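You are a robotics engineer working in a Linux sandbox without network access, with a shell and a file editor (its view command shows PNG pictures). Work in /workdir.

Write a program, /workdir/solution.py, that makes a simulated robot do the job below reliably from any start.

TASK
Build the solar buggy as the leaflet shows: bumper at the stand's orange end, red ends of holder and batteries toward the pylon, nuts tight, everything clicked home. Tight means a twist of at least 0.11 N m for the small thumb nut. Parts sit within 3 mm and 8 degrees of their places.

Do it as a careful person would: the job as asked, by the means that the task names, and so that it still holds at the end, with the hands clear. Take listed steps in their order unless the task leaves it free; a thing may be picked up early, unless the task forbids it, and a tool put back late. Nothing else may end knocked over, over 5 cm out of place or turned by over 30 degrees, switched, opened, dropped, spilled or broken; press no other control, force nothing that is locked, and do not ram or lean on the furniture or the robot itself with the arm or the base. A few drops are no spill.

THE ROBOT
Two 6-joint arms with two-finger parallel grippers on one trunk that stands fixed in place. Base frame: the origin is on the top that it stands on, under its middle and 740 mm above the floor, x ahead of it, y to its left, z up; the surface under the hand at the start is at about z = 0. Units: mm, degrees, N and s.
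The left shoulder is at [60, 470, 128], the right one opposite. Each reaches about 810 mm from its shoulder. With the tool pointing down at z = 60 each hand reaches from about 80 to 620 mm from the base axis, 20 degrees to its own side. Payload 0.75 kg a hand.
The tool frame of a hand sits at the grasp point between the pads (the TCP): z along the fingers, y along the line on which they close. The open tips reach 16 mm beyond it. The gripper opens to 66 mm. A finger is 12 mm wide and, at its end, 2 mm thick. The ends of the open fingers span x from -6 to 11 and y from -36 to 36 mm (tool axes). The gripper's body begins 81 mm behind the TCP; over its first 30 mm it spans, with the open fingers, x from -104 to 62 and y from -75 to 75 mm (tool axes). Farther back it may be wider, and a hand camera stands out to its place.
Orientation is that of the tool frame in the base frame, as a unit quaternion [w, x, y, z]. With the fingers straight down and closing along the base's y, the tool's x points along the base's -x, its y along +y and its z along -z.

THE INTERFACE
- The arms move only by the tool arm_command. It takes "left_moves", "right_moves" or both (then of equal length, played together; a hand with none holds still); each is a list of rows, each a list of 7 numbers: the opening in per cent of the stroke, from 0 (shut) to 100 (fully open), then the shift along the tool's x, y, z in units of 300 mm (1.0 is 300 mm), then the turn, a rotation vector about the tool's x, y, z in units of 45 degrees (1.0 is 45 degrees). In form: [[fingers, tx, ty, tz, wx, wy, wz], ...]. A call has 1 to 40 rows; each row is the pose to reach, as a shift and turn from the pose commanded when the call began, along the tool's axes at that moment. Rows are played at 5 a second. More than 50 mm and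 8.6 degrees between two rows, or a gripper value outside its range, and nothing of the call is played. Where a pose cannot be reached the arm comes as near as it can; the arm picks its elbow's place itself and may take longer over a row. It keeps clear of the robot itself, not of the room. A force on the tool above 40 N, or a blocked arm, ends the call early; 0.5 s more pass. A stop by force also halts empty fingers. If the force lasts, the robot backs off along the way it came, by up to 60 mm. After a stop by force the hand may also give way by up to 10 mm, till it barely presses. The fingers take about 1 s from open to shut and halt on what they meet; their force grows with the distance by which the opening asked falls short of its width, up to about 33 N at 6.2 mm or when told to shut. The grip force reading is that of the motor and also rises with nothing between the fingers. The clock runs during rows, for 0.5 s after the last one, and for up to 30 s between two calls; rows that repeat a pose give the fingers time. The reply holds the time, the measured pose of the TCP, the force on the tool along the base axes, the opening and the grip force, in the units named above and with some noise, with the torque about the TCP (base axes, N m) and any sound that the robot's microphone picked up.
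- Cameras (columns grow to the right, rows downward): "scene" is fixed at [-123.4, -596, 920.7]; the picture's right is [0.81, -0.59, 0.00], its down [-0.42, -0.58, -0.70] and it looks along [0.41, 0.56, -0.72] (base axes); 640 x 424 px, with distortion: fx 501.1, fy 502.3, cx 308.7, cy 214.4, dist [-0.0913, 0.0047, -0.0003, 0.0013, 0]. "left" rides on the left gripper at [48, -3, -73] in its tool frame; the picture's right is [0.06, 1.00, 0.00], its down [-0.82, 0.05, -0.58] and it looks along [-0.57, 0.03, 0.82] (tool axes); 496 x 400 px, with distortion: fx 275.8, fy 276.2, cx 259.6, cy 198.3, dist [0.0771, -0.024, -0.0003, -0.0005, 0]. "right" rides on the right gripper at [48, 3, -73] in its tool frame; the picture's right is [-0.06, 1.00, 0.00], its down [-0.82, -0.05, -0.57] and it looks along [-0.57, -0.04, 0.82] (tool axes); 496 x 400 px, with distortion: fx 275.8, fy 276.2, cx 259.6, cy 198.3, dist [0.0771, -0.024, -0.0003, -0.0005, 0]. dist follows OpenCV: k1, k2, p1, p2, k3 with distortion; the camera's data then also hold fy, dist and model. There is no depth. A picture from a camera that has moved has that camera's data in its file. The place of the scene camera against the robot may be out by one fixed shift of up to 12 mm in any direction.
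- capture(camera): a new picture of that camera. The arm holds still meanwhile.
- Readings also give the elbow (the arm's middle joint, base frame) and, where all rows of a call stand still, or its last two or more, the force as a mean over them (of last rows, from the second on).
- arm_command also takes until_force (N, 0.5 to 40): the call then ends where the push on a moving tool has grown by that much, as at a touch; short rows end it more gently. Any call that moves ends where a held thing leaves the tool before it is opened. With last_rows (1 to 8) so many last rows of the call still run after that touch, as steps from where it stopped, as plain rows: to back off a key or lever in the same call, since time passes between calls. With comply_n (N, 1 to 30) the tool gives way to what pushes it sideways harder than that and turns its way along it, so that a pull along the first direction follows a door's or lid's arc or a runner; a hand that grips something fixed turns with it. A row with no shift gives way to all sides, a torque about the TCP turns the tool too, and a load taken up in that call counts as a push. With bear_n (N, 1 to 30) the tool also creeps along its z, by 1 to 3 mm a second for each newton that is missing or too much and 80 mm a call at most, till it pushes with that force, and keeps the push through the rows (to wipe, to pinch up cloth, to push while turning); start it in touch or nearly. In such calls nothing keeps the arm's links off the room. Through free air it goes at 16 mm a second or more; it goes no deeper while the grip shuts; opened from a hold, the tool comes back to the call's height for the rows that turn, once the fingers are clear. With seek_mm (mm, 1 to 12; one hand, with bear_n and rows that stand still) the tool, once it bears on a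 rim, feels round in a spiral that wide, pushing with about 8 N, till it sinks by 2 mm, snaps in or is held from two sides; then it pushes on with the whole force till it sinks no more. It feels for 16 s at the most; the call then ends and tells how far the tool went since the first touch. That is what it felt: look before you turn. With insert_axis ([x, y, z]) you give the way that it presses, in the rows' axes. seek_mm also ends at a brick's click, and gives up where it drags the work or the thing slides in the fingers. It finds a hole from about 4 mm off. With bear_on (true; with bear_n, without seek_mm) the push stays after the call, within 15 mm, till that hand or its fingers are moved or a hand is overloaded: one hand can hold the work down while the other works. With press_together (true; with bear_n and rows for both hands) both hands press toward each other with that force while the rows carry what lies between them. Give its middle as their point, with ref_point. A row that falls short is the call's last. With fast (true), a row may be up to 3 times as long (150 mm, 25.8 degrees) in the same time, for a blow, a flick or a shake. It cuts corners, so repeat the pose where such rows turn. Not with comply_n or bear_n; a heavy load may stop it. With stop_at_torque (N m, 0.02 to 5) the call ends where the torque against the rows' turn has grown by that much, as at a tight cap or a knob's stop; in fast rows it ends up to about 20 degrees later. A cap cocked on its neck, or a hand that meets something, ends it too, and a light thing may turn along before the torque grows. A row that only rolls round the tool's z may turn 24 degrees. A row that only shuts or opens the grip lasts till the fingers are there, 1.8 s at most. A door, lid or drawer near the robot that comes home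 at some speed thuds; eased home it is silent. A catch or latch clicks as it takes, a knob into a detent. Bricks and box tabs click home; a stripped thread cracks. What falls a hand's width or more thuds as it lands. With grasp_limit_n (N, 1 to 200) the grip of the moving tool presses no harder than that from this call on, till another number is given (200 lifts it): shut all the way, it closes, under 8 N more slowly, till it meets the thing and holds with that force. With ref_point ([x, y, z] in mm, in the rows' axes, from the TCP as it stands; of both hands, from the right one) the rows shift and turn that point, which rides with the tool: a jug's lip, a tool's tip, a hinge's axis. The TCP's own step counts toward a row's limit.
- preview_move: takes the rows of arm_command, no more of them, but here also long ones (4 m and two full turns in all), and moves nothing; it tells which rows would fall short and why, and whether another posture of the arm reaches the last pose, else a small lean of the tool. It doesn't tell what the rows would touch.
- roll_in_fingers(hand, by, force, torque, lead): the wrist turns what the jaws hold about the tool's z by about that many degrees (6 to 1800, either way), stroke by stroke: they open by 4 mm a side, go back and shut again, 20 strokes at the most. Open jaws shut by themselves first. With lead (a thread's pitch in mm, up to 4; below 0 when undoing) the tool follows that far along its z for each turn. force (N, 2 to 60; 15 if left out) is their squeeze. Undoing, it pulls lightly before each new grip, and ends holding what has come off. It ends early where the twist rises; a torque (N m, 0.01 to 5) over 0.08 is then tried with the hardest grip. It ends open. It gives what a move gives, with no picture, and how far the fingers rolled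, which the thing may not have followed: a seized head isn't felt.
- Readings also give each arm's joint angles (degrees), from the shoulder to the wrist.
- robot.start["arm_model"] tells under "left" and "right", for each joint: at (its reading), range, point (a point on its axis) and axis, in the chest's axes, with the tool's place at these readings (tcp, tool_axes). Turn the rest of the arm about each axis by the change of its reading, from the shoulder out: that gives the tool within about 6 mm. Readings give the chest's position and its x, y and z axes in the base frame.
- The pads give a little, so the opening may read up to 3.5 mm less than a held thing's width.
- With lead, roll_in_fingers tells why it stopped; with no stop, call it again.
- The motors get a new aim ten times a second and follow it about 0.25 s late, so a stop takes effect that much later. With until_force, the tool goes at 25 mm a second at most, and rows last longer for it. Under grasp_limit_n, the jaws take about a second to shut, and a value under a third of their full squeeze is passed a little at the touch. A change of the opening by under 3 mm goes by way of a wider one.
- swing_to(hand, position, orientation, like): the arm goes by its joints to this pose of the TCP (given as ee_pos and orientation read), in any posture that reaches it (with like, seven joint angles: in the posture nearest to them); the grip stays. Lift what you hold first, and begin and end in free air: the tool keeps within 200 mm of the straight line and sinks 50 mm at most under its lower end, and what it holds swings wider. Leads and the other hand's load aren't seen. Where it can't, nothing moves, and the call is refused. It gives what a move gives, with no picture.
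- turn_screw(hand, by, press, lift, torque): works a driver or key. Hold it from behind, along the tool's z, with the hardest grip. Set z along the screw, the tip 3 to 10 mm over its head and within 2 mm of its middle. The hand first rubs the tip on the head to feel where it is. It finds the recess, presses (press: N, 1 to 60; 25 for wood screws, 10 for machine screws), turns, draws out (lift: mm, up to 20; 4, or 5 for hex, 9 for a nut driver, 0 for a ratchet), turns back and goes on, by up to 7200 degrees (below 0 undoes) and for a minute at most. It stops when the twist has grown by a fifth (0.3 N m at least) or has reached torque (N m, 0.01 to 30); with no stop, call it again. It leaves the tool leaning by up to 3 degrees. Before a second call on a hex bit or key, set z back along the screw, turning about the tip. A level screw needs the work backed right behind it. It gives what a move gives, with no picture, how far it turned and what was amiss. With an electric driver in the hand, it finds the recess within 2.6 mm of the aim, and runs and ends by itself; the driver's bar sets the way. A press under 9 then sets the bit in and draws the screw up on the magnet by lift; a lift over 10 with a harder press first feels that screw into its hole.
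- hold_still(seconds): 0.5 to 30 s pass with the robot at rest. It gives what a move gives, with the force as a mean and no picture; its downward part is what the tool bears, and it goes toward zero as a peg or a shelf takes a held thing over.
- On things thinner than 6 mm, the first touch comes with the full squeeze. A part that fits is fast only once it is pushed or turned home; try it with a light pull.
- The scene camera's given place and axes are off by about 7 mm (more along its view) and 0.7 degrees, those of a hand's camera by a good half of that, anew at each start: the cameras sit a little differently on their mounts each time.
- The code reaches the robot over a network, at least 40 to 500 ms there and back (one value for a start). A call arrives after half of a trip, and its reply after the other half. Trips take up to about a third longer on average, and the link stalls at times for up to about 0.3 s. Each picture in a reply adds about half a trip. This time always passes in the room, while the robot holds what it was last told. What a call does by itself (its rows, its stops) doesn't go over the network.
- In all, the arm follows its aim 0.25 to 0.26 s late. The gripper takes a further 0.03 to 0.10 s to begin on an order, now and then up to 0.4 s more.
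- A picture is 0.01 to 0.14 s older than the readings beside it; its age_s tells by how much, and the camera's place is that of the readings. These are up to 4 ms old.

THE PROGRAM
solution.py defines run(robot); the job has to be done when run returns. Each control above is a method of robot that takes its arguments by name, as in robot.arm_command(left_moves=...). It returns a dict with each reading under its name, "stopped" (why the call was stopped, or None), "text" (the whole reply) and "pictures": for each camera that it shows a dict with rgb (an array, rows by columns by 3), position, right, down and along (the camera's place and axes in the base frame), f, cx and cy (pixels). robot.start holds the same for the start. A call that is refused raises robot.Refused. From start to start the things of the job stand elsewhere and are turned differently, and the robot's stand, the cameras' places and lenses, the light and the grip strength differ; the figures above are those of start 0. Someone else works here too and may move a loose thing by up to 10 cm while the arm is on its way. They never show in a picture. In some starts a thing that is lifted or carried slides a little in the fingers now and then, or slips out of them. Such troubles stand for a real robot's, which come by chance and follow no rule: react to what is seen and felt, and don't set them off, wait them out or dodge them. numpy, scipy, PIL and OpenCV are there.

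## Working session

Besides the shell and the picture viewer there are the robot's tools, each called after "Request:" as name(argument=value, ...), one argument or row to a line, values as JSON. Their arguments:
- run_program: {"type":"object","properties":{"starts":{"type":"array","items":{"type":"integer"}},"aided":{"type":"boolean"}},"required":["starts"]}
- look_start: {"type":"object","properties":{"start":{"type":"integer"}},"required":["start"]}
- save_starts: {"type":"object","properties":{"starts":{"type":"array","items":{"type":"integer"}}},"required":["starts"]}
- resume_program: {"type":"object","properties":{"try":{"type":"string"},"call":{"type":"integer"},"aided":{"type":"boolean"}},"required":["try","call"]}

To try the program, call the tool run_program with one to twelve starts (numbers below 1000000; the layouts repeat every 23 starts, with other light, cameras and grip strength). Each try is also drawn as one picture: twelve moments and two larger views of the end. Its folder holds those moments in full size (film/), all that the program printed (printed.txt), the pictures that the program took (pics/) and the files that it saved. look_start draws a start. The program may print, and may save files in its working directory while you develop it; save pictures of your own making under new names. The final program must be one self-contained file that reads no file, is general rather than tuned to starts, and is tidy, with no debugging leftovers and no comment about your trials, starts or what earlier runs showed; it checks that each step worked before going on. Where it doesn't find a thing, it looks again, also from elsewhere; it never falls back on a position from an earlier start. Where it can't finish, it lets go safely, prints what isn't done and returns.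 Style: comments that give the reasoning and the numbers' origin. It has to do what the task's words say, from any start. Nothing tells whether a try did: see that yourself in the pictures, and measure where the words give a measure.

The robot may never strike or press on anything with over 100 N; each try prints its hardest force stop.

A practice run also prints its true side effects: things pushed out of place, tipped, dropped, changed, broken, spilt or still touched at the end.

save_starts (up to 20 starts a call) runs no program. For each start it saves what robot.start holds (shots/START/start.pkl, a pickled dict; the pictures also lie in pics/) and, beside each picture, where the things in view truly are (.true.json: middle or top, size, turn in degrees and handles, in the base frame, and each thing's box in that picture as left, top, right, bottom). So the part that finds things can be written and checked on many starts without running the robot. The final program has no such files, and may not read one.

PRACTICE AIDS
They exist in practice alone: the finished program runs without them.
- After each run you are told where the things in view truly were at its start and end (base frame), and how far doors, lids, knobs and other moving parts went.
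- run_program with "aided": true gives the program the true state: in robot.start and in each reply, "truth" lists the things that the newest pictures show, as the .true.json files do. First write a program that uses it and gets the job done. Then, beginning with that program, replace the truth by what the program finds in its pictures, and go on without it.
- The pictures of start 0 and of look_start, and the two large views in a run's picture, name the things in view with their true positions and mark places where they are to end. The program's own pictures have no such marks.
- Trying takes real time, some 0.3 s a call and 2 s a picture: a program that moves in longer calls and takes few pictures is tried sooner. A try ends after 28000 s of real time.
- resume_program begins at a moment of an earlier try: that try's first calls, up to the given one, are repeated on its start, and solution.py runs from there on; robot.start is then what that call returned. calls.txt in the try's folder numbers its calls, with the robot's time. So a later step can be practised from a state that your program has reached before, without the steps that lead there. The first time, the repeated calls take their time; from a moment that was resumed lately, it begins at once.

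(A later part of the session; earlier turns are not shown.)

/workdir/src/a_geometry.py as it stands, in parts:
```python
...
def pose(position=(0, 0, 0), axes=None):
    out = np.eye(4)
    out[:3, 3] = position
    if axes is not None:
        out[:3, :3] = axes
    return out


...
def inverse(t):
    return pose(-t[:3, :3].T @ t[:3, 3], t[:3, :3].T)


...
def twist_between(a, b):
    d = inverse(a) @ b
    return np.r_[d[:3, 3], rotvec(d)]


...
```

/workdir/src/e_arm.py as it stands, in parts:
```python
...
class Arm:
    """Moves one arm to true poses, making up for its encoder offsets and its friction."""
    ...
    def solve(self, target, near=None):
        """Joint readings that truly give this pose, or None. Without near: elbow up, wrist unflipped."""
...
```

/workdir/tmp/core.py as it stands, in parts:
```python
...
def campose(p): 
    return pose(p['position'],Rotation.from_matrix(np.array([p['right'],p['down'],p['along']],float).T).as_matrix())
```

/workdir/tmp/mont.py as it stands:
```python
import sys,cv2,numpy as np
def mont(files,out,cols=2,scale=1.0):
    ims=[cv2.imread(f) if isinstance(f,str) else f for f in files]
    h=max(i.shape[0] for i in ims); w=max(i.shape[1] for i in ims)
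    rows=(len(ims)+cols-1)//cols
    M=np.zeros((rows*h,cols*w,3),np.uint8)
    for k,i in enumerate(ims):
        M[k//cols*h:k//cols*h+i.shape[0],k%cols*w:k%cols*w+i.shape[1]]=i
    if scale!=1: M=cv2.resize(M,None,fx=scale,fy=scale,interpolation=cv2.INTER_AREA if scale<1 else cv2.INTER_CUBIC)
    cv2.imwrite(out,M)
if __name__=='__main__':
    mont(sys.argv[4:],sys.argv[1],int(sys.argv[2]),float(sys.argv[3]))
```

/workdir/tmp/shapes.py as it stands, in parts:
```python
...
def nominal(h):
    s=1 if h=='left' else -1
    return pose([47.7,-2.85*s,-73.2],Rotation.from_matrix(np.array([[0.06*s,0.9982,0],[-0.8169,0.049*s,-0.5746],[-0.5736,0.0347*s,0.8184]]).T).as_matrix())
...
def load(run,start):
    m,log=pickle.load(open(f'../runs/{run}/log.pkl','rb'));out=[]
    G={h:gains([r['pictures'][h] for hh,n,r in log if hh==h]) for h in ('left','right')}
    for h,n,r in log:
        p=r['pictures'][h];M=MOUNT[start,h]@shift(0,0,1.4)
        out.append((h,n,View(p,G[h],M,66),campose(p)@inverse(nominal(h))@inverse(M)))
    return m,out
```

Request:
run_program(
  starts=[10,11,12,13,14,15,16,17,18,19],
)

```text
start 10: the program ran to its end; ended at 188 s after 100 calls; force stops 0; side effects: none; picture: runs/013_start10/film.png
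truly, at the start (base frame, mm): buggy chassis middle [383.0, 55.0, 28.0], turned -98.0 degrees; wheel axle middle [203.0, -21.0, 22.0], turned -145.0 degrees; wheel axle middle [138.0, 85.0, 22.0], turned 84.0 degrees; panel spacer middle [204.0, -110.0, 18.0], turned -27.0 degrees; panel spacer middle [521.0, -300.0, 18.0], turned -156.0 degrees; roof panel middle [441.0, -153.0, 14.0], turned -94.0 degrees; buggy motor middle [373.0, -225.0, 8.0], turned 150.0 degrees; axle keeper middle [246.0, 333.0, 5.0], turned 127.0 degrees; axle keeper middle [188.0, 182.0, 5.0], turned 152.0 degrees; bumper middle [267.0, 252.0, 7.0], turned 86.0 degrees; twin cell holder middle [393.0, 245.0, 9.0], turned -67.0 degrees; solar battery middle [467.0, 131.0, 7.0], turned 107.0 degrees; solar battery middle [323.0, 228.0, 7.0], turned 96.0 degrees; switch block middle [411.0, -386.0, 9.0], turned -125.0 degrees; small thumb nut middle [246.0, -151.0, 7.0], turned -166.0 degrees; small thumb nut middle [241.0, -250.0, 7.0], turned 51.0 degrees
truly, at the end (base frame, mm): buggy chassis middle [383.0, 55.0, 28.0], turned -98.0 degrees; wheel axle middle [203.0, -21.0, 22.0], turned -145.0 degrees; wheel axle middle [138.0, 85.0, 22.0], turned 84.0 degrees; panel spacer middle [204.0, -110.0, 18.0], turned -27.0 degrees; panel spacer middle [521.0, -300.0, 18.0], turned -156.0 degrees; roof panel middle [441.0, -153.0, 14.0], turned -94.0 degrees; buggy motor middle [373.0, -225.0, 8.0], turned 150.0 degrees; axle keeper middle [246.0, 333.0, 5.0], turned 127.0 degrees; axle keeper middle [188.0, 182.0, 5.0], turned 152.0 degrees; bumper middle [267.0, 252.0, 7.0], turned 86.0 degrees; twin cell holder middle [393.0, 245.0, 9.0], turned -67.0 degrees; switch block middle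 [411.0, -386.0, 9.0], turned -125.0 degrees; small thumb nut middle [246.0, -151.0, 7.0], turned -166.0 degrees; small thumb nut middle [241.0, -250.0, 7.0], turned 51.0 degrees; motor pylon middle [348.0, -153.0, 34.0], turned 7.0 degrees; saddle clip middle [454.0, -262.0, 10.0], turned -13.0 degrees
t 77

start 11: the program ran to its end; ended at 218 s after 101 calls; force stops 0; side effects: none; picture: runs/013_start11/film.png
truly, at the start (base frame, mm): buggy chassis middle [480.0, -6.0, 28.0], turned -86.0 degrees; wheel axle middle [197.0, -74.0, 22.0], turned 1.0 degrees; wheel axle middle [192.0, 288.0, 22.0], turned 68.0 degrees; panel spacer middle [259.0, 59.0, 18.0], turned -157.0 degrees; roof panel middle [472.0, -196.0, 14.0], turned -83.0 degrees; buggy motor middle [390.0, -308.0, 8.0], turned -174.0 degrees; axle keeper middle [104.0, -11.0, 5.0], turned 134.0 degrees; axle keeper middle [230.0, 165.0, 5.0], turned -88.0 degrees; bumper middle [307.0, 207.0, 7.0], turned -122.0 degrees; twin cell holder middle [456.0, 210.0, 9.0], turned -80.0 degrees; solar battery middle [528.0, 372.0, 7.0], turned 93.0 degrees; solar battery middle [298.0, 314.0, 7.0], turned 13.0 degrees; switch block middle [451.0, -288.0, 9.0], turned 3.0 degrees; small thumb nut middle [101.0, -91.0, 7.0], turned -165.0 degrees; small thumb nut middle [315.0, -229.0, 7.0], turned -124.0 degrees; motor pylon middle [389.0, -120.0, 34.0], turned -136.0 degrees
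truly, at the end (base frame, mm): buggy chassis middle [480.0, -6.0, 28.0], turned -86.0 degrees; wheel axle middle [197.0, -74.0, 22.0], turned 1.0 degrees; wheel axle middle [192.0, 288.0, 22.0], turned 68.0 degrees; panel spacer middle [259.0, -186.0, 18.0], turned 14.0 degrees; panel spacer middle [259.0, 59.0, 18.0], turned -157.0 degrees; roof panel middle [472.0, -196.0, 14.0], turned -83.0 degrees; buggy motor middle [390.0, -308.0, 8.0], turned -174.0 degrees; axle keeper middle [104.0, -11.0, 5.0], turned 134.0 degrees; axle keeper middle [230.0, 165.0, 5.0], turned -88.0 degrees; bumper middle [307.0, 207.0, 7.0], turned -122.0 degrees; twin cell holder middle [456.0, 210.0, 9.0], turned -80.0 degrees; solar battery middle [528.0, 372.0, 7.0], turned 93.0 degrees; solar battery middle [298.0, 314.0, 7.0], turned 13.0 degrees; switch block middle [451.0, -288.0, 9.0], turned 3.0 degrees; small thumb nut middle [101.0, -91.0, 7.0], turned -165.0 degrees; small thumb nut middle [315.0, -229.0, 7.0], turned -124.0 degrees
t 89

start 12: the program ran to its end; ended at 205 s after 100 calls; force stops 0; side effects: none; picture: runs/013_start12/film.png
truly, at the start (base frame, mm): buggy chassis middle [462.0, -9.0, 28.0], turned -89.0 degrees; wheel axle middle [183.0, 72.0, 22.0], turned 91.0 degrees; wheel axle middle [119.0, 181.0, 22.0], turned -108.0 degrees; panel spacer middle [181.0, -126.0, 18.0], turned -2.0 degrees; panel spacer middle [362.0, -269.0, 18.0], turned -145.0 degrees; roof panel middle [480.0, -199.0, 14.0], turned -91.0 degrees; buggy motor middle [367.0, -319.0, 8.0], turned -174.0 degrees; axle keeper middle [325.0, 183.0, 5.0], turned -172.0 degrees; axle keeper middle [288.0, 293.0, 5.0], turned -154.0 degrees;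 bumper middle [352.0, 277.0, 7.0], turned -16.0 degrees; twin cell holder middle [472.0, 163.0, 9.0], turned 90.0 degrees; solar battery middle [630.0, 349.0, 7.0], turned 93.0 degrees; solar battery middle [136.0, 269.0, 7.0], turned 59.0 degrees; switch block middle [216.0, -122.0, 9.0], turned 155.0 degrees; small thumb nut middle [247.0, -181.0, 7.0], turned -99.0 degrees; small thumb nut middle [403.0, -258.0, 7.0], turned -164.0 degrees
truly, at the end (base frame, mm): buggy chassis middle [462.0, -9.0, 28.0], turned -89.0 degrees; wheel axle middle [183.0, 72.0, 22.0], turned 91.0 degrees; wheel axle middle [119.0, 181.0, 22.0], turned -108.0 degrees; panel spacer middle [181.0, -126.0, 18.0], turned -2.0 degrees; panel spacer middle [362.0, -269.0, 18.0], turned -145.0 degrees; roof panel middle [480.0, -199.0, 14.0], turned -91.0 degrees; buggy motor middle [367.0, -319.0, 8.0], turned -174.0 degrees; axle keeper middle [325.0, 183.0, 5.0], turned -172.0 degrees; axle keeper middle [288.0, 293.0, 5.0], turned -154.0 degrees; bumper middle [352.0, 277.0, 7.0], turned -16.0 degrees; twin cell holder middle [472.0, 163.0, 9.0], turned 90.0 degrees; solar battery middle [630.0, 349.0, 7.0], turned 93.0 degrees; solar battery middle [136.0, 269.0, 7.0], turned 59.0 degrees; switch block middle [216.0, -122.0, 9.0], turned 155.0 degrees; small thumb nut middle [247.0, -181.0, 7.0], turned -99.0 degrees; small thumb nut middle [403.0, -258.0, 7.0], turned -164.0 degrees
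t 85

start 13: the program ran to its end; ended at 193 s after 100 calls; force stops 0; side effects: none; picture: runs/013_start13/film.png
truly, at the start (base frame, mm): buggy chassis middle [405.0, -60.0, 28.0], turned -90.0 degrees; wheel axle middle [112.0, -24.0, 22.0], turned 20.0 degrees; wheel axle middle [85.0, 136.0, 22.0], turned 139.0 degrees; panel spacer middle [118.0, -112.0, 18.0], turned -68.0 degrees; panel spacer middle [168.0, 70.0, 18.0], turned -132.0 degrees; roof panel middle [443.0, -242.0, 14.0], turned -88.0 degrees; buggy motor middle [295.0, -289.0, 8.0], turned 142.0 degrees; axle keeper middle [210.0, -43.0, 5.0], turned -92.0 degrees; axle keeper middle [259.0, 165.0, 5.0], turned 143.0 degrees; twin cell holder middle [409.0, 147.0, 9.0], turned 40.0 degrees; solar battery middle [439.0, 353.0, 7.0], turned -44.0 degrees; solar battery middle [554.0, 236.0, 7.0], turned -176.0 degrees; switch block middle [169.0, -109.0, 9.0], turned -24.0 degrees; small thumb nut middle [168.0, -175.0, 7.0], turned 67.0 degrees; small thumb nut middle [95.0, -258.0, 7.0], turned -1.0 degrees; motor pylon middle [232.0, -231.0, 34.0], turned 29.0 degrees
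truly, at the end (base frame, mm): buggy chassis middle [405.0, -60.0, 28.0], turned -90.0 degrees; wheel axle middle [112.0, -24.0, 22.0], turned 20.0 degrees; wheel axle middle [85.0, 136.0, 22.0], turned 139.0 degrees; panel spacer middle [118.0, -112.0, 18.0], turned -68.0 degrees; panel spacer middle [168.0, 70.0, 18.0], turned -132.0 degrees; roof panel middle [443.0, -242.0, 14.0], turned -88.0 degrees; buggy motor middle [295.0, -289.0, 8.0], turned 142.0 degrees; axle keeper middle [210.0, -43.0, 5.0], turned -92.0 degrees; axle keeper middle [259.0, 165.0, 5.0], turned 143.0 degrees; bumper middle [227.0, 272.0, 7.0], turned -134.0 degrees; twin cell holder middle [409.0, 147.0, 9.0], turned 40.0 degrees; solar battery middle [439.0, 353.0, 7.0], turned -44.0 degrees; switch block middle [169.0, -109.0, 9.0], turned -24.0 degrees; small thumb nut middle [168.0, -175.0, 7.0], turned 67.0 degrees; small thumb nut middle [95.0, -258.0, 7.0], turned -1.0 degrees; motor pylon middle [232.0, -231.0, 34.0], turned 29.0 degrees
t 82

start 14: the program ran to its end; ended at 191 s after 99 calls; force stops 0; side effects: none; picture: runs/013_start14/film.png
truly, at the start (base frame, mm): buggy chassis middle [405.0, 40.0, 28.0], turned -90.0 degrees; wheel axle middle [138.0, -17.0, 22.0], turned 35.0 degrees; wheel axle middle [386.0, 227.0, 22.0], turned 151.0 degrees; panel spacer middle [192.0, 188.0, 18.0], turned -161.0 degrees; panel spacer middle [236.0, -205.0, 18.0], turned 136.0 degrees; roof panel middle [450.0, -155.0, 14.0], turned -86.0 degrees; buggy motor middle [239.0, -141.0, 8.0], turned -178.0 degrees; axle keeper middle [162.0, 129.0, 5.0], turned -177.0 degrees; axle keeper middle [279.0, 231.0, 5.0], turned 87.0 degrees; bumper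 middle [358.0, 337.0, 7.0], turned -150.0 degrees; twin cell holder middle [540.0, 317.0, 9.0], turned 121.0 degrees; solar battery middle [427.0, 376.0, 11.0], turned -175.0 degrees; solar battery middle [166.0, 306.0, 7.0], turned 71.0 degrees; switch block middle [82.0, -246.0, 9.0], turned 46.0 degrees; small thumb nut middle [217.0, -44.0, 7.0], turned -100.0 degrees; small thumb nut middle [224.0, -85.0, 7.0], turned -113.0 degrees
truly, at the end (base frame, mm): buggy chassis middle [405.0, 40.0, 28.0], turned -90.0 degrees; wheel axle middle [138.0, -17.0, 22.0], turned 35.0 degrees; wheel axle middle [386.0, 227.0, 22.0], turned 151.0 degrees; panel spacer middle [192.0, 188.0, 18.0], turned -161.0 degrees; panel spacer middle [236.0, -205.0, 18.0], turned 136.0 degrees; roof panel middle [450.0, -155.0, 14.0], turned -86.0 degrees; buggy motor middle [239.0, -141.0, 8.0], turned -178.0 degrees; axle keeper middle [162.0, 129.0, 5.0], turned -177.0 degrees; axle keeper middle [279.0, 231.0, 5.0], turned 87.0 degrees; bumper middle [358.0, 337.0, 7.0], turned -150.0 degrees; twin cell holder middle [540.0, 317.0, 9.0], turned 121.0 degrees; solar battery middle [427.0, 376.0, 11.0], turned -175.0 degrees; solar battery middle [166.0, 306.0, 7.0], turned 71.0 degrees; switch block middle [82.0, -246.0, 9.0], turned 46.0 degrees; small thumb nut middle [217.0, -44.0, 7.0], turned -100.0 degrees; small thumb nut middle [224.0, -85.0, 7.0], turned -113.0 degrees
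t 76

start 15: the program ran to its end; ended at 182 s after 93 calls; force stops 0; side effects: none; picture: runs/013_start15/film.png
truly, at the start (base frame, mm): buggy chassis middle [472.0, -50.0, 28.0], turned -90.0 degrees; wheel axle middle [182.0, 51.0, 22.0], turned 7.0 degrees; wheel axle middle [192.0, 320.0, 22.0], turned 107.0 degrees; panel spacer middle [266.0, -77.0, 18.0], turned 8.0 degrees; panel spacer middle [187.0, -127.0, 18.0], turned 12.0 degrees; roof panel middle [467.0, -251.0, 14.0], turned -83.0 degrees; buggy motor middle [397.0, -327.0, 8.0], turned -176.0 degrees; axle keeper middle [333.0, 190.0, 5.0], turned -159.0 degrees; axle keeper middle [215.0, -45.0, 5.0], turned 145.0 degrees; bumper middle [382.0, 251.0, 7.0], turned -80.0 degrees; twin cell holder middle [433.0, 144.0, 9.0], turned -60.0 degrees; solar battery middle [394.0, 4.0, 7.0], turned 54.0 degrees; solar battery middle [485.0, 320.0, 7.0], turned -16.0 degrees; switch block middle [237.0, -130.0, 9.0], turned 134.0 degrees; small thumb nut middle [262.0, -236.0, 7.0], turned 59.0 degrees; small thumb nut middle [250.0, -433.0, 7.0], turned 87.0 degrees
truly, at the end (base frame, mm): buggy chassis middle [472.0, -50.0, 28.0], turned -90.0 degrees; wheel axle middle [182.0, 51.0, 22.0], turned 7.0 degrees; wheel axle middle [192.0, 320.0, 22.0], turned 107.0 degrees; panel spacer middle [266.0, -77.0, 18.0], turned 8.0 degrees; panel spacer middle [187.0, -127.0, 18.0], turned 12.0 degrees; roof panel middle [467.0, -251.0, 14.0], turned -83.0 degrees; buggy motor middle [397.0, -327.0, 8.0], turned -176.0 degrees; axle keeper middle [333.0, 190.0, 5.0], turned -159.0 degrees; axle keeper middle [215.0, -45.0, 5.0], turned 145.0 degrees; bumper middle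 [382.0, 251.0, 7.0], turned -80.0 degrees; twin cell holder middle [433.0, 144.0, 9.0], turned -60.0 degrees; solar battery middle [394.0, 4.0, 7.0], turned 54.0 degrees; solar battery middle [485.0, 320.0, 7.0], turned -16.0 degrees; switch block middle [237.0, -130.0, 9.0], turned 134.0 degrees; small thumb nut middle [262.0, -236.0, 7.0], turned 59.0 degrees; small thumb nut middle [250.0, -433.0, 7.0], turned 87.0 degrees
t 74

start 16: the program ran to its end; ended at 200 s after 101 calls; force stops 0; side effects: none; picture: runs/013_start16/film.png
truly, at the start (base frame, mm): buggy chassis middle [420.0, -56.0, 28.0], turned -97.0 degrees; wheel axle middle [559.0, 309.0, 22.0], turned -152.0 degrees; wheel axle middle [107.0, 171.0, 22.0], turned 156.0 degrees; panel spacer middle [81.0, -138.0, 18.0], turned 93.0 degrees; panel spacer middle [176.0, -67.0, 18.0], turned 121.0 degrees; roof panel middle [435.0, -238.0, 14.0], turned -90.0 degrees; buggy motor middle [225.0, -200.0, 8.0], turned -140.0 degrees; axle keeper middle [255.0, 117.0, 5.0], turned 71.0 degrees; axle keeper middle [335.0, 103.0, 5.0], turned -8.0 degrees; bumper middle [235.0, 238.0, 7.0], turned -142.0 degrees; twin cell holder middle [426.0, 130.0, 9.0], turned 7.0 degrees; solar battery middle [430.0, 322.0, 7.0], turned 163.0 degrees; solar battery middle [212.0, 4.0, 7.0], turned -128.0 degrees; switch block middle [347.0, -162.0, 9.0], turned 90.0 degrees; small thumb nut middle [197.0, -251.0, 7.0], turned 58.0 degrees; motor pylon middle [332.0, -258.0, 34.0], turned 147.0 degrees
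truly, at the end (base frame, mm): buggy chassis middle [420.0, -56.0, 28.0], turned -97.0 degrees; wheel axle middle [559.0, 309.0, 22.0], turned -152.0 degrees; wheel axle middle [107.0, 171.0, 22.0], turned 156.0 degrees; panel spacer middle [81.0, -138.0, 18.0], turned 93.0 degrees; panel spacer middle [176.0, -67.0, 18.0], turned 121.0 degrees; roof panel middle [435.0, -238.0, 14.0], turned -90.0 degrees; buggy motor middle [225.0, -200.0, 8.0], turned -140.0 degrees; axle keeper middle [255.0, 117.0, 5.0], turned 71.0 degrees; axle keeper middle [335.0, 103.0, 5.0], turned -8.0 degrees; bumper middle [235.0, 238.0, 7.0], turned -142.0 degrees; twin cell holder middle [426.0, 130.0, 9.0], turned 7.0 degrees; solar battery middle [430.0, 322.0, 7.0], turned 163.0 degrees; solar battery middle [212.0, 4.0, 7.0], turned -128.0 degrees; switch block middle [347.0, -162.0, 9.0], turned 90.0 degrees; small thumb nut middle [197.0, -251.0, 7.0], turned 58.0 degrees; motor pylon middle [332.0, -258.0, 34.0], turned 147.0 degrees
t 84

start 17: the program ran to its end; ended at 181 s after 96 calls; force stops 0; side effects: none; picture: runs/013_start17/film.png
truly, at the start (base frame, mm): buggy chassis middle [463.0, -28.0, 28.0], turned -88.0 degrees; wheel axle middle [263.0, 176.0, 22.0], turned 110.0 degrees; wheel axle middle [152.0, 72.0, 22.0], turned 61.0 degrees; panel spacer middle [186.0, 7.0, 18.0], turned 159.0 degrees; panel spacer middle [186.0, -146.0, 18.0], turned 108.0 degrees; roof panel middle [481.0, -218.0, 14.0], turned -85.0 degrees; axle keeper middle [628.0, 180.0, 5.0], turned -69.0 degrees; axle keeper middle [465.0, 357.0, 5.0], turned 16.0 degrees; bumper middle [279.0, 304.0, 7.0], turned 160.0 degrees; twin cell holder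 middle [459.0, 144.0, 9.0], turned -102.0 degrees; solar battery middle [573.0, 332.0, 7.0], turned 89.0 degrees; solar battery middle [384.0, 105.0, 7.0], turned -97.0 degrees; switch block middle [404.0, -244.0, 9.0], turned 80.0 degrees; small thumb nut middle [217.0, -36.0, 7.0], turned -104.0 degrees; small thumb nut middle [222.0, -199.0, 7.0], turned 135.0 degrees; motor pylon middle [382.0, -168.0, 34.0], turned 81.0 degrees
truly, at the end (base frame, mm): buggy chassis middle [463.0, -28.0, 28.0], turned -88.0 degrees; wheel axle middle [263.0, 176.0, 22.0], turned 110.0 degrees; wheel axle middle [152.0, 72.0, 22.0], turned 61.0 degrees; panel spacer middle [186.0, 7.0, 18.0], turned 159.0 degrees; panel spacer middle [186.0, -146.0, 18.0], turned 108.0 degrees; roof panel middle [481.0, -218.0, 14.0], turned -85.0 degrees; buggy motor middle [452.0, -348.0, 8.0], turned 152.0 degrees; axle keeper middle [628.0, 180.0, 5.0], turned -69.0 degrees; axle keeper middle [465.0, 357.0, 5.0], turned 16.0 degrees; bumper middle [279.0, 304.0, 7.0], turned 160.0 degrees; twin cell holder middle [459.0, 144.0, 9.0], turned -102.0 degrees; solar battery middle [573.0, 332.0, 7.0], turned 89.0 degrees; solar battery middle [384.0, 105.0, 7.0], turned -97.0 degrees; switch block middle [404.0, -244.0, 9.0], turned 80.0 degrees; small thumb nut middle [217.0, -36.0, 7.0], turned -104.0 degrees; small thumb nut middle [222.0, -199.0, 7.0], turned 135.0 degrees
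t 74

start 18: the program ran to its end; ended at 216 s after 105 calls; force stops 0; side effects: none; picture: runs/013_start18/film.png
truly, at the start (base frame, mm): buggy chassis middle [453.0, -56.0, 28.0], turned -98.0 degrees; wheel axle middle [211.0, 199.0, 22.0], turned -85.0 degrees; wheel axle middle [222.0, 49.0, 22.0], turned 158.0 degrees; panel spacer middle [163.0, -235.0, 18.0], turned -65.0 degrees; panel spacer middle [559.0, -314.0, 18.0], turned -79.0 degrees; roof panel middle [476.0, -276.0, 14.0], turned -90.0 degrees; buggy motor middle [404.0, -317.0, 8.0], turned -162.0 degrees; axle keeper middle [321.0, 113.0, 5.0], turned -77.0 degrees; axle keeper middle [402.0, 128.0, 5.0], turned -141.0 degrees; bumper middle [287.0, 278.0, 7.0], turned -11.0 degrees; twin cell holder middle [505.0, 155.0, 9.0], turned -87.0 degrees; solar battery middle [618.0, 205.0, 7.0], turned -136.0 degrees; solar battery middle [416.0, 260.0, 7.0], turned -92.0 degrees; switch block middle [270.0, -323.0, 9.0], turned -5.0 degrees; small thumb nut middle [358.0, -265.0, 7.0], turned 88.0 degrees; small thumb nut middle [299.0, -399.0, 7.0], turned -38.0 degrees
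truly, at the end (base frame, mm): buggy chassis middle [453.0, -56.0, 28.0], turned -98.0 degrees; wheel axle middle [211.0, 199.0, 22.0], turned -85.0 degrees; wheel axle middle [222.0, 49.0, 22.0], turned 158.0 degrees; panel spacer middle [163.0, -235.0, 18.0], turned -65.0 degrees; panel spacer middle [559.0, -314.0, 18.0], turned -79.0 degrees; roof panel middle [476.0, -276.0, 14.0], turned -90.0 degrees; buggy motor middle [404.0, -317.0, 8.0], turned -162.0 degrees; axle keeper middle [321.0, 113.0, 5.0], turned -77.0 degrees; axle keeper middle [402.0, 128.0, 5.0], turned -141.0 degrees; bumper middle [287.0, 278.0, 7.0], turned -11.0 degrees; twin cell holder middle [505.0, 155.0, 9.0], turned -87.0 degrees; solar battery middle [618.0, 205.0, 7.0], turned -136.0 degrees; solar battery middle [416.0, 260.0, 7.0], turned -92.0 degrees; switch block middle [270.0, -323.0, 9.0], turned -5.0 degrees; small thumb nut middle [358.0, -265.0, 7.0], turned 88.0 degrees; small thumb nut middle [299.0, -399.0, 7.0], turned -38.0 degrees
t 87

start 19: the program ran to its end; ended at 185 s after 97 calls; force stops 0; side effects: none; picture: runs/013_start19/film.png
truly, at the start (base frame, mm): buggy chassis middle [455.0, 40.0, 28.0], turned -90.0 degrees; wheel axle middle [209.0, 14.0, 22.0], turned 171.0 degrees; wheel axle middle [260.0, 281.0, 22.0], turned 121.0 degrees; panel spacer middle [392.0, 89.0, 18.0], turned 138.0 degrees; panel spacer middle [311.0, -273.0, 18.0], turned 56.0 degrees; roof panel middle [483.0, -144.0, 14.0], turned -88.0 degrees; buggy motor middle [442.0, -239.0, 8.0], turned 153.0 degrees; axle keeper middle [391.0, 280.0, 5.0], turned 12.0 degrees; axle keeper middle [214.0, 115.0, 5.0], turned 76.0 degrees; bumper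 middle [267.0, 390.0, 7.0], turned 147.0 degrees; twin cell holder middle [482.0, 211.0, 9.0], turned -106.0 degrees; solar battery middle [409.0, 199.0, 7.0], turned -174.0 degrees; solar battery middle [519.0, 417.0, 7.0], turned 17.0 degrees; switch block middle [384.0, -195.0, 9.0], turned 57.0 degrees; small thumb nut middle [221.0, -91.0, 7.0], turned -60.0 degrees; small thumb nut middle [150.0, -270.0, 7.0], turned 125.0 degrees
truly, at the end (base frame, mm): buggy chassis middle [455.0, 40.0, 28.0], turned -90.0 degrees; wheel axle middle [209.0, 14.0, 22.0], turned 171.0 degrees; wheel axle middle [260.0, 281.0, 22.0], turned 121.0 degrees; panel spacer middle [392.0, 89.0, 18.0], turned 138.0 degrees; panel spacer middle [311.0, -273.0, 18.0], turned 56.0 degrees; roof panel middle [483.0, -144.0, 14.0], turned -88.0 degrees; buggy motor middle [442.0, -239.0, 8.0], turned 153.0 degrees; axle keeper middle [391.0, 280.0, 5.0], turned 12.0 degrees; axle keeper middle [214.0, 115.0, 5.0], turned 76.0 degrees; bumper middle [267.0, 390.0, 7.0], turned 147.0 degrees; twin cell holder middle [482.0, 211.0, 9.0], turned -106.0 degrees; solar battery middle [409.0, 199.0, 7.0], turned -174.0 degrees; solar battery middle [519.0, 417.0, 7.0], turned 17.0 degrees; switch block middle [384.0, -195.0, 9.0], turned 57.0 degrees; small thumb nut middle [221.0, -91.0, 7.0], turned -60.0 degrees; small thumb nut middle [150.0, -270.0, 7.0], turned 125.0 degrees
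t 76
```

```bash
cd /workdir/tmp && cat ../runs/012_start0/pics/009_left.json; python3 - <<'E'
from core import *
E=np.array([pickle.load(open(f,'rb'))[2] for f in sorted(glob.glob('../runs/013_*/log.pkl'))])
print(E.shape);print(E.mean(0));print(E.std(0))
E
```

```text
{"position": [219.4, 397.1, 318.8], "right": [-0.0599, 0.9982, 0.0031], "down": [0.8616, 0.0502, 0.5051], "along": [0.504, 0.033, -0.8631], "f": 275.8, "cx": 259.6, "cy": 198.3, "fy": 276.2, "dist": [0.0771, -0.024, -0.0003, -0.0005, 0], "model": "radial", "age_s": 0.022}(10, 6, 10)
[[ 3.96 -0.01 -0.1  -0.97 -0.72  0.26  0.6  -0.98  0.72  0.18]
 [ 2.79 -0.07 -0.06 -0.04 -0.35 -0.02 -0.46 -0.44  0.64  0.14]
 [ 4.32 -0.23  0.08 -0.08 -0.45  0.66  0.13 -0.19  0.3   0.08]
 [ 2.79 -0.07  0.05  0.1  -0.3   0.48  0.05 -0.22  0.32  0.03]
 [ 3.95 -0.02  0.17 -0.33 -0.47  0.89  0.32 -0.23  0.98  0.16]
 [ 3.97 -0.06  0.09 -0.48 -0.38  0.7   1.12 -0.37  0.85  1.15]]
[[1.61 0.4  0.18 1.56 0.54 0.38 1.27 0.71 0.66 2.03]
 [1.56 0.57 0.34 0.75 0.55 0.58 1.47 0.76 0.57 1.78]
 [1.15 0.29 0.37 0.64 0.35 0.51 0.47 0.44 0.7  0.58]
 [0.65 0.18 0.23 0.5  0.52 0.65 0.72 0.59 0.45 0.84]
 [1.67 0.24 0.2  0.56 0.55 0.47 1.15 0.45 0.61 1.68]
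 [1.46 0.24 0.46 0.83 0.44 0.56 0.48 0.64 0.49 0.88]]
```

```bash
cd /workdir/tmp && cat fing2.py | head -70; python3 -c "
import pickle,numpy as np
from core import *
from shapes import nominal
M=pickle.load(open('mounts.pkl','rb'))
for k in sorted(M)[:12]:
    d=twist_between(nominal(k[1]),inverse(M[k])); print(k,(inverse(M[k])[:3,3]-nominal(k[1])[:3,3]),np.degrees(d[3:]))
"
```

```text
from core import *
import core
core.FINGER=[(16,-5,5,1),(15,-5,5,1)]
def nominal(h):
    s=1 if h=='left' else -1
    return pose([47.7,-2.85*s,-73.2],Rotation.from_matrix(np.array([[0.06*s,0.9982,0],[-0.8169,0.049*s,-0.5746],[-0.5736,0.0347*s,0.8184]]).T).as_matrix())
def wire(v,gap):
    xa,xc,zt,t0,kx,ky,kx2,ky2,g0=v
    P=[];T=[]
    for s in (-1,1):
        y=gap/2+g0
        segs=[((xa+kx*35,y+t0+ky*35,zt-35),(xa+kx,y+t0+ky,zt-1),10),((xa-1,y,zt),(xc+1,y,zt),3),((xc-kx2*2,y+ky2*2,zt-2),(xc-kx2*45,y+ky2*45,zt-45),14)]
        for a,b,n in segs:
            a=np.array(a)*[1,s,1];b=np.array(b)*[1,s,1]
            u=(np.arange(3*n)+.5)/(3*n); P.append(a+u[:,None]*(b-a)); T.append(np.tile(unit(b-a)*s,(3*n,1)))
    return np.concatenate(P).reshape(-1,3,3),np.concatenate(T).reshape(-1,3,3)
groups={}
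for k in range(20):
    s=pickle.load(open(f'../shots/{k}/start.pkl','rb'))
    for h in ('left','right'): groups[k,h]=[(s['pictures'][h],66.)]
for k in (0,6):
    m,log=pickle.load(open(f'../runs/006_start{k}/log.pkl','rb'))
    groups[k,'right']+=[(log[i][2]['pictures']['right'],g) for i,g in enumerate((66,50,33,17))]
v=np.array([5,-5,16,1,.35,.27,.35,.03,0.])
views={g:[(View(p,[1,1,1],shift(0,1000,100),gap),gap) for p,gap in ps] for g,ps in groups.items()}
T={g:inverse(nominal(g[1])) for g in groups}
def mk(view,gap,t,v):
    P,Tn=wire(v,gap); o=Outline(view,P,Tn,np.tile([[100.,0,0]],(len(P),1))*SG,t); return o
o=Outline(views[0,'left'][0][0],*wire(v,66),np.zeros((54,3)),T[0,'left']); 
SG=1 if o.normals[12,1,0]>0 else -1
print(SG)
C=spread(3,0.3)
for g in groups:
    view,gap=views[g][0];t=T[g]
    best=None
    for dz in (-6,-3,0,3,6):
        tt=shift(0,0,dz)@t; o=mk(view,gap,tt,v); o.keep(np.r_[5:17,32:44]); sh,sc=o.best_shift(22)
        if best is None or sc>best[0]: best=(sc,shift(*(sh*100/276),0)@tt)
    T[g]=best[1]
for it,wd in enumerate((5,5,4,3,3,2,2,1.5,1.5,1,1,1,1)):
    G=list(groups);n=len(v)+6*len(G);H=np.zeros((n,n));b=np.zeros(n);res=[]
    for gi,g in enumerate(G):
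        idx=np.r_[:len(v),len(v)+6*gi+np.arange(6)]
        for view,gap in views[g]:
            o=mk(view,gap,T[g],v); off,st=o.candidates(2*wd+1)
            near=st*np.exp(-.5*(off/wd)**2);tot=near.sum(1);w=tot/(tot+.25)*view.is_free(o.pixels[:,1]);r=(near*off).sum(1)/(tot+1e-9)
            Js=np.array([((mk(view,gap,T[g],v+np.eye(len(v))[i]*1e-3).pixels[:,1]-o.pixels[:,1])*o.normals[:,1]).sum(1)/1e-3 for i in range(len(v))]).T
            Jm=np.c_[Js,o.jacobian(T[g])];H[np.ix_(idx,idx)]+=Jm.T*w@Jm;b[idx]+=Jm.T@(w*r);res+=list(r[w>.5])
        S=np.linalg.inv(C);i6=idx[-6:];H[np.ix_(i6,i6)]+=S;b[i6]+=S@twist_between(T[g],inverse(nominal(g[1])))
    H[:len(v),:len(v)]+=np.diag([.5,.5,.5,2,100,100,100,100,2])
    d=np.linalg.solve(H,b);v=v+d[:len(v)]
    for gi,g in enumerate(G):T[g]=twisted(T[g],d[len(v)+6*gi:][:6])
    if it%4==0:print(wd,v.round(3),np.std(res),len(res))
E=np.array([twist_between(nominal(g[1]),inverse(T[g])) for g in G]);E[:,3:]/=DEG;print(E.mean(0),E.std(0),abs(E).max(0))
np.set_printoptions(precision=3);print(v)
print({g:inverse(T[g]) for g in [(0,'left'),(0,'right')]})
pickle.dump(T,open('mounts.pkl','wb'))
mont([draw(vw,[mk(vw,gap,T[g],v)],1.6,roi=(80,110,440,300)) for g,i in (((0,'right'),1),((0,'right'),3),((6,'right'),4),((4,'right'),0),((9,'left'),0),((7,'left'),0)) for vw,gap in [views[g][i]]],'m.png',3)
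(0, 'left') [-3.63  4.04  6.23] [0.06 0.04 0.27]
(0, 'right') [ 2.75  1.94 -0.1 ] [ 0.07 -0.12 -0.08]
(1, 'left') [ 4.83  0.51 -3.47] [-0.12  0.12 -0.05]
(1, 'right') [ 6.06  1.39 -8.32] [-0.   -0.11  0.52]
(2, 'left') [-5.72 -4.31  2.52] [-0.05  0.11 -0.03]
(2, 'right') [0.58 6.53 2.64] [-0.17  0.04 -0.07]
(3, 'left') [-3.44 -2.55  0.7 ] [ 0.25  0.26 -1.07]
(3, 'right') [ 2.01  2.07 -3.11] [ 0.15 -0.02  0.22]
(4, 'left') [-0.28 -1.27  2.28] [ 0.22  0.09 -0.14]
(4, 'right') [ 3.58 -1.59 -3.7 ] [-0.06 -0.06  0.27]
(5, 'left') [ 0.26  0.5  -0.59] [-0.18  0.17  0.28]
(5, 'right') [-2.77  5.53 -1.64] [ 0.11  0.09 -0.49]
```

```bash
cd /workdir/tmp && cat > data.py <<'E'
from core import *
def nominal(h):
    s=1 if h=='left' else -1
    return pose([47.7,-2.85*s,-73.2],Rotation.from_matrix(np.array([[0.06*s,0.9982,0],[-0.8169,0.049*s,-0.5746],[-0.5736,0.0347*s,0.8184]]).T).as_matrix())
class Rb:
    def __init__(s,k): s.start=pickle.load(open(f'/workdir/shots/{k}/start.pkl','rb'))
def loadpic(f):
    p=json.load(open(f[:-4]+'.json'));p['rgb']=cv2.imread(f)[:,:,::-1].copy()
    for k in ('position','right','down','along'):p[k]=np.array(p[k])
    return p
def survey(k):
    rb=Rb(k)
    if k>=10: return rb,pickle.load(open(f'/workdir/runs/013_start{k}/log.pkl','rb'))[1]
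    arms={n:Arm(rb,n) for n in ('left','right')};log=[]
    for f in sorted(glob.glob(f'/workdir/runs/012_start{k}/pics/*.png'))[3:]:
        h='left' if 'left' in f else 'right';p=loadpic(f)
        log.append((h,arms[h].solve(campose(p)@inverse(nominal(h))),p))
    return rb,log
def truth(k):
    out=[]
    for f in glob.glob(f'/workdir/shots/{k}/**/*.true.json',recursive=True):
        j=json.load(open(f))
        for t in (j if isinstance(j,list) else j.get('things',j)):
            if not any(o['name']==t['name'] and o.get('middle')==t.get('middle') for o in out): out.append(t)
    return out
if __name__=='__main__':
    print(truth(0)[:3]);print([len(truth(k)) for k in range(20)])
    ims=[]
    for k in range(0,20):
        rb,log=survey(k)
        best=[]
        for h,q,p in log:
            r=p['rgb'].astype(float);m=((r[...,2]>r[...,1]*1.5)&(r[...,0]>r[...,1]*1.25)&(r[...,2]>50)).astype(np.uint8)
            n,l,s,c=cv2.connectedComponentsWithStats(m)
            if n>1:
                i=1+s[1:,4].argmax();x,y,w,hh,a=s[i]
                if x>5 and y>5 and x+w<490 and y+hh<395: best.append((a,p['rgb'][max(0,y-8):y+hh+8,max(0,x-8):x+w+8]))
        best.sort(key=lambda b:-b[0]);im=best[0][1][::-1,::-1,::-1];s=300/max(im.shape);ims.append(cv2.resize(im,None,fx=s,fy=s,interpolation=cv2.INTER_CUBIC))
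    mont(ims[:18],'m.png',6)
E
python3 data.py
```

```text
[{'name': 'buggy chassis', 'centre': [131.0, -4.0, 28.0], 'size': [232.0, 58.0, 55.0], 'yaw': -107.0, 'tilt': 0, 'foot_top_z': [0.0, 55.0], 'box': [227, 261, 280, 355]}, {'name': 'wheel axle', 'centre': [457.0, -68.0, 22.0], 'size': [44.0, 91.0, 43.0], 'yaw': 79.0, 'tilt': 0, 'foot_top_z': [0.0, 43.0], 'box': [363, 237, 405, 260]}, {'name': 'panel spacer', 'centre': [381.0, -124.0, 18.0], 'size': [14.0, 14.0, 36.0], 'yaw': -143.0, 'tilt': 0, 'foot_top_z': [0.0, 36.0]}]
[11, 11, 11, 11, 11, 12, 11, 11, 11, 11, 11, 12, 11, 11, 11, 11, 12, 11, 11, 11]
```

View /workdir/tmp/m.png

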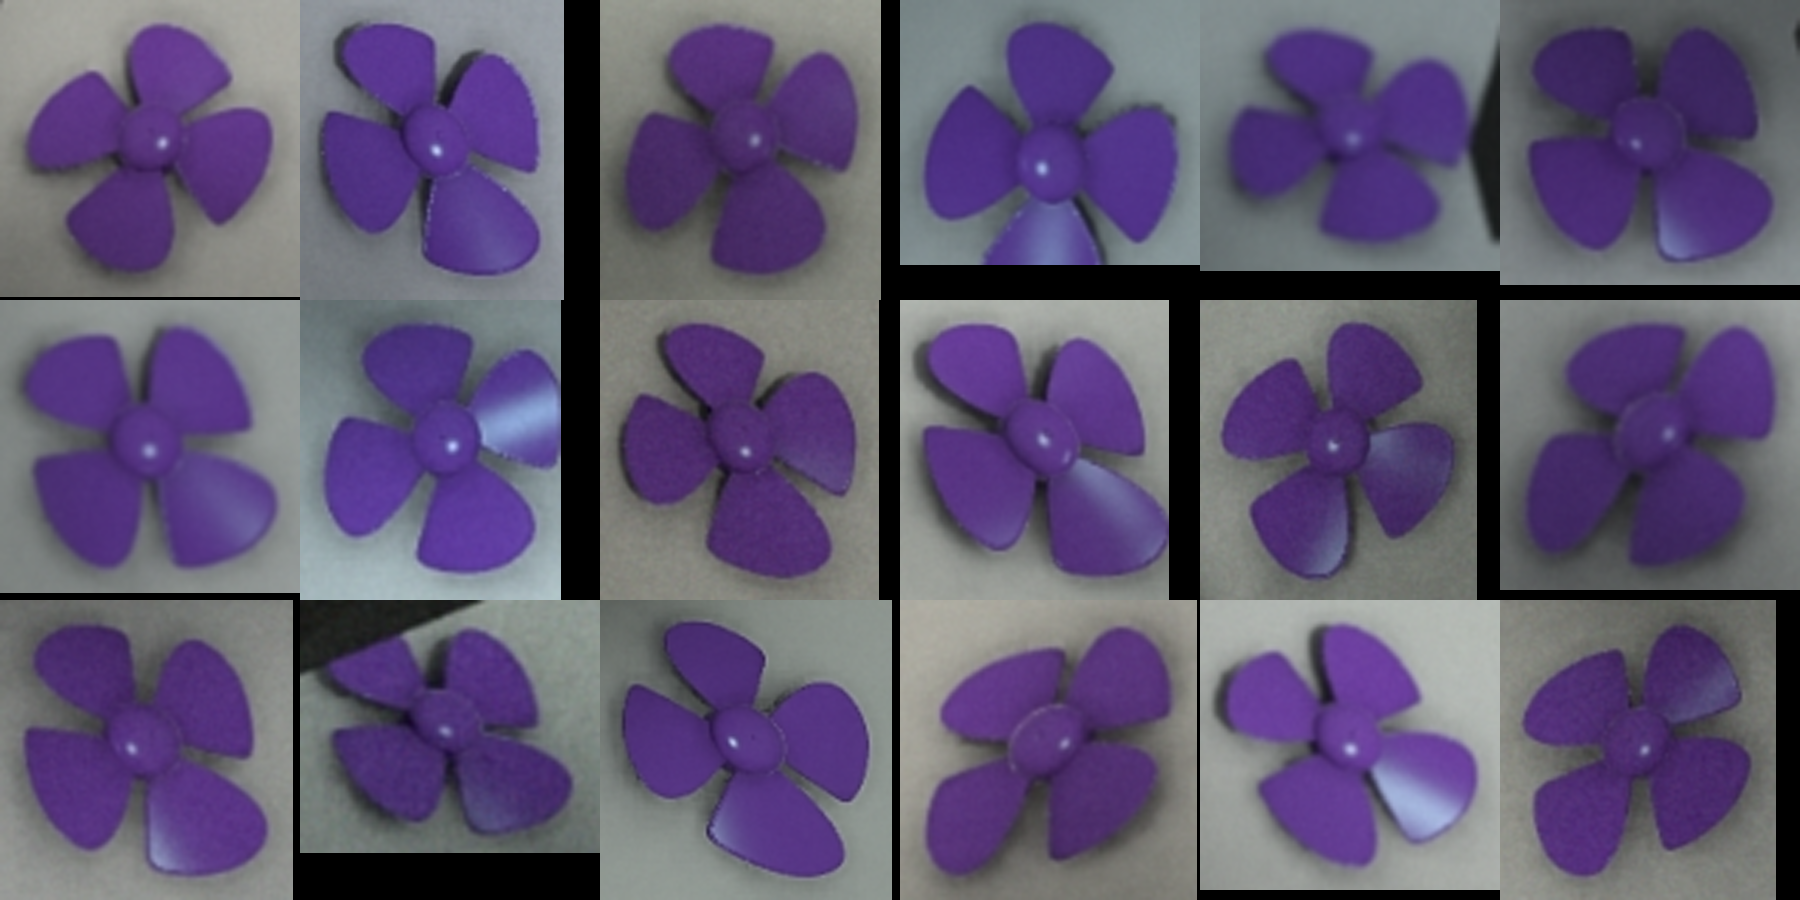

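```bash
cd /workdir && cat tmp/s3.py | head -50; sed -n 1,60p tmp/s5.py
```

```text
from shapes import *
OBS=pickle.load(open('obs.pkl','rb'))
def coarse(view,S,g,C,reach=30):
    o=Outline.of(view,S,g);o.keep(o.weights()>.9)
    o.keep(slice(None,None,1+len(o.points)//150))
    w=o.normals[:,1]@o.best_shift(reach)[0];rows=o.jacobian(g)
    t=twisted(g,np.linalg.solve(rows.T@rows/len(rows)*8+np.linalg.inv(C),rows.T@w/len(rows)*8))
    o=Outline.of(view,S,t);o.keep(o.weights()>.9)
    t=align(o,t,g,C,(7,7,6,5,4,3)).pose
    return fit(view,S,t,C,0,prior=g)
if __name__=='__main__':
  for name,W in (('chassis',on_table(131,-4,-107)),('stand',on_table(335,-7,-92))):
    S=solid(name)
    for ob in OBS[name]:
        g=inverse(ob[4])@W
        r=max((coarse(ob[0],S,g@spin('z',a),spread(8,3)) for a in (-4,-2,0,2)),key=lambda r:r.quality)
        ob[1]=r.pose;ob[2]=g;tw=ob[4]@r.pose;print(name,round(r.quality,2),tw[:3,3],round(heading(tw)),tw[:2,2]/DEG)
  pickle.dump(OBS,open('obs.pkl','wb'))
from shapes import *
from kin import Kin,rv
import scipy.linalg as sl
def chain(k,q):
    R=np.eye(3);t=np.zeros(3);Pp=[];A=[]
    for i in range(6):
        Pp.append(R@k.pt[i]+t);A.append(R@k.ax[i]);Ri=rv(k.ax[i]*(q[i]-k.q0[i])); t=t+R@(k.pt[i]-Ri@k.pt[i]); R=R@Ri
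    return np.array(Pp),np.array(A),pose(R@k.p+t,R@k.R)
def basis(k,q,use):
    Pp,A,T=chain(k,q);p=T[:3,3];R=T[:3,:3]
    Jw=np.vstack([np.cross(A,p-Pp).T,A.T]);Jt=sl.block_diag(R.T,R.T)@Jw
    cols=[];sg=[];nm=[]
    def add(c,s,n): cols.append(c);sg.append(s);nm.append(n)
    if 'o' in use:
        for i in range(6):add(Jt[:,i]*DEG,2,f'o{i}')
    if 'b' in use:
        B=carry_twist(inverse(shift(*Pp[1]))@T)
        for i in range(6):add(B[:,i]*(1 if i<3 else DEG),(5 if i<3 else 1),f'b{i}')
    if 'g' in use:
        pts=[(Pp[1]+Pp[2])/2,Pp[2],Pp[3],Pp[4],p-R[:,2]*110-R[:,0]*10];ms=[.8,.3,.5,.4,.9];first=[1,1,2,3,5]
        for i in (1,2,3,4):
            tq=sum(m*np.cross(c-Pp[i],[0,0,-9.81e-3])@A[i] for c,m,f in zip(pts,ms,first) if f>=i)
            add(Jt[:,i]*DEG*tq,.5 if i<3 else 1,f'g{i}')
    if 's' in use:
        for i in range(6):add(Jt[:,i]*(q[i]-k.q0[i])*.01,2,f's{i}')
    if 'm' in use:
        for i in range(6):add(np.eye(6)[i]*(1 if i<3 else DEG),(3 if i<3 else .6),f'm{i}')
    return np.array(cols).T,np.array(sg),nm
def ba(start,use,noise=(1,.3),show=False):
    m,objs,pics=pickle.load(open(f'ba{start}.pkl','rb'))
    K={h:Kin(m[h]) for h in m};ql={h:K[h].q0 for h in m};D=[]
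    for h,cam,c,fits,_ in pics:
        M=inverse(MOUNT[start,h]@shift(0,0,1.4));tool=cam@inverse(M)
        q0=ql[h].copy();q0[3]=0
        q=K[h].ik(tool[:3,3],tool[:3,:3],K[h].q0+[0,0,0,0,0,(heading(tool@spin('y',180)) if 0 else 0)]);
        q[5]=(q[5]+np.pi)%(2*np.pi)-np.pi
        if fits:D.append((h,tool,M,q,*basis(K[h],q,use),fits))
    nb=len(D[0][5]);no=len(objs);n=2*nb+3*no+6*len(D);x=np.zeros(n);T0=[o[1] for o in objs]
    for it in range(5):
        H=np.zeros((n,n));b=np.zeros(n)
        pr=np.r_[D[0][5],D[0][5],np.concatenate([[.3,.3,.3*DEG] if o[0] not in('stand','nut','spacer') else [.3,.3,1] if o[0]!='stand' else [20,20,1] for o in objs]),np.tile([noise[0]]*3+[noise[1]*DEG]*3,len(D))]
        H+=np.diag(1/pr**2);b-=x/pr**2;chi=[]
        for k,(h,tool,M,q,B,sg,nm,fits) in enumerate(D):
            ia=np.arange(nb)+nb*(h=='right');ip=2*nb+3*no+6*k+np.arange(6)
            tt=twisted(tool,B@x[ia]+x[ip])
            for j,t,I in fits:
                io=2*nb+3*j+np.arange(3);To=twisted(T0[j],np.r_[x[io[:2]],0,0,0,x[io[2]]])
                pred=inverse(tt@M)@To
                if objs[j][0] in('nut','spacer'): t=t@spin('z',heading(inverse(t)@pred))
                r=twist_between(pred,t);Cw=-carry_twist(inverse(tt)@To)
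                I=np.linalg.inv(np.linalg.inv(I+1e-6*np.eye(6))+spread(.15,.1))
                c2=r@I@r;I=I/(1+c2/12*(it>0));chi.append(c2)
                Jm=np.c_[Cw@B,Cw,np.eye(6)[:,[0,1,5]]];idx=np.r_[ia,ip,io];H[np.ix_(idx,idx)]+=Jm.T@I@Jm;b[idx]+=Jm.T@I@r
        x+=np.linalg.solve(H,b)
    E=x[2*nb+3*no:].reshape(-1,6).copy()
    Ew=np.array([np.r_[d[1][:3,:3]@e[:3],d[1][:3,:3]@e[3:]/DEG] for d,e in zip(D,E)])
    print(start,use,'rms',Ew.std(0),'chi',np.median(chi).round(1))
    if show:
        sd=np.sqrt(np.diag(np.linalg.inv(H)))
        for a in (0,1):print(' '.join(f'{nn}={x[a*nb+i]:.2f}({sd[a*nb+i]:.2f})' for i,nn in enumerate(D[0][6])))
```

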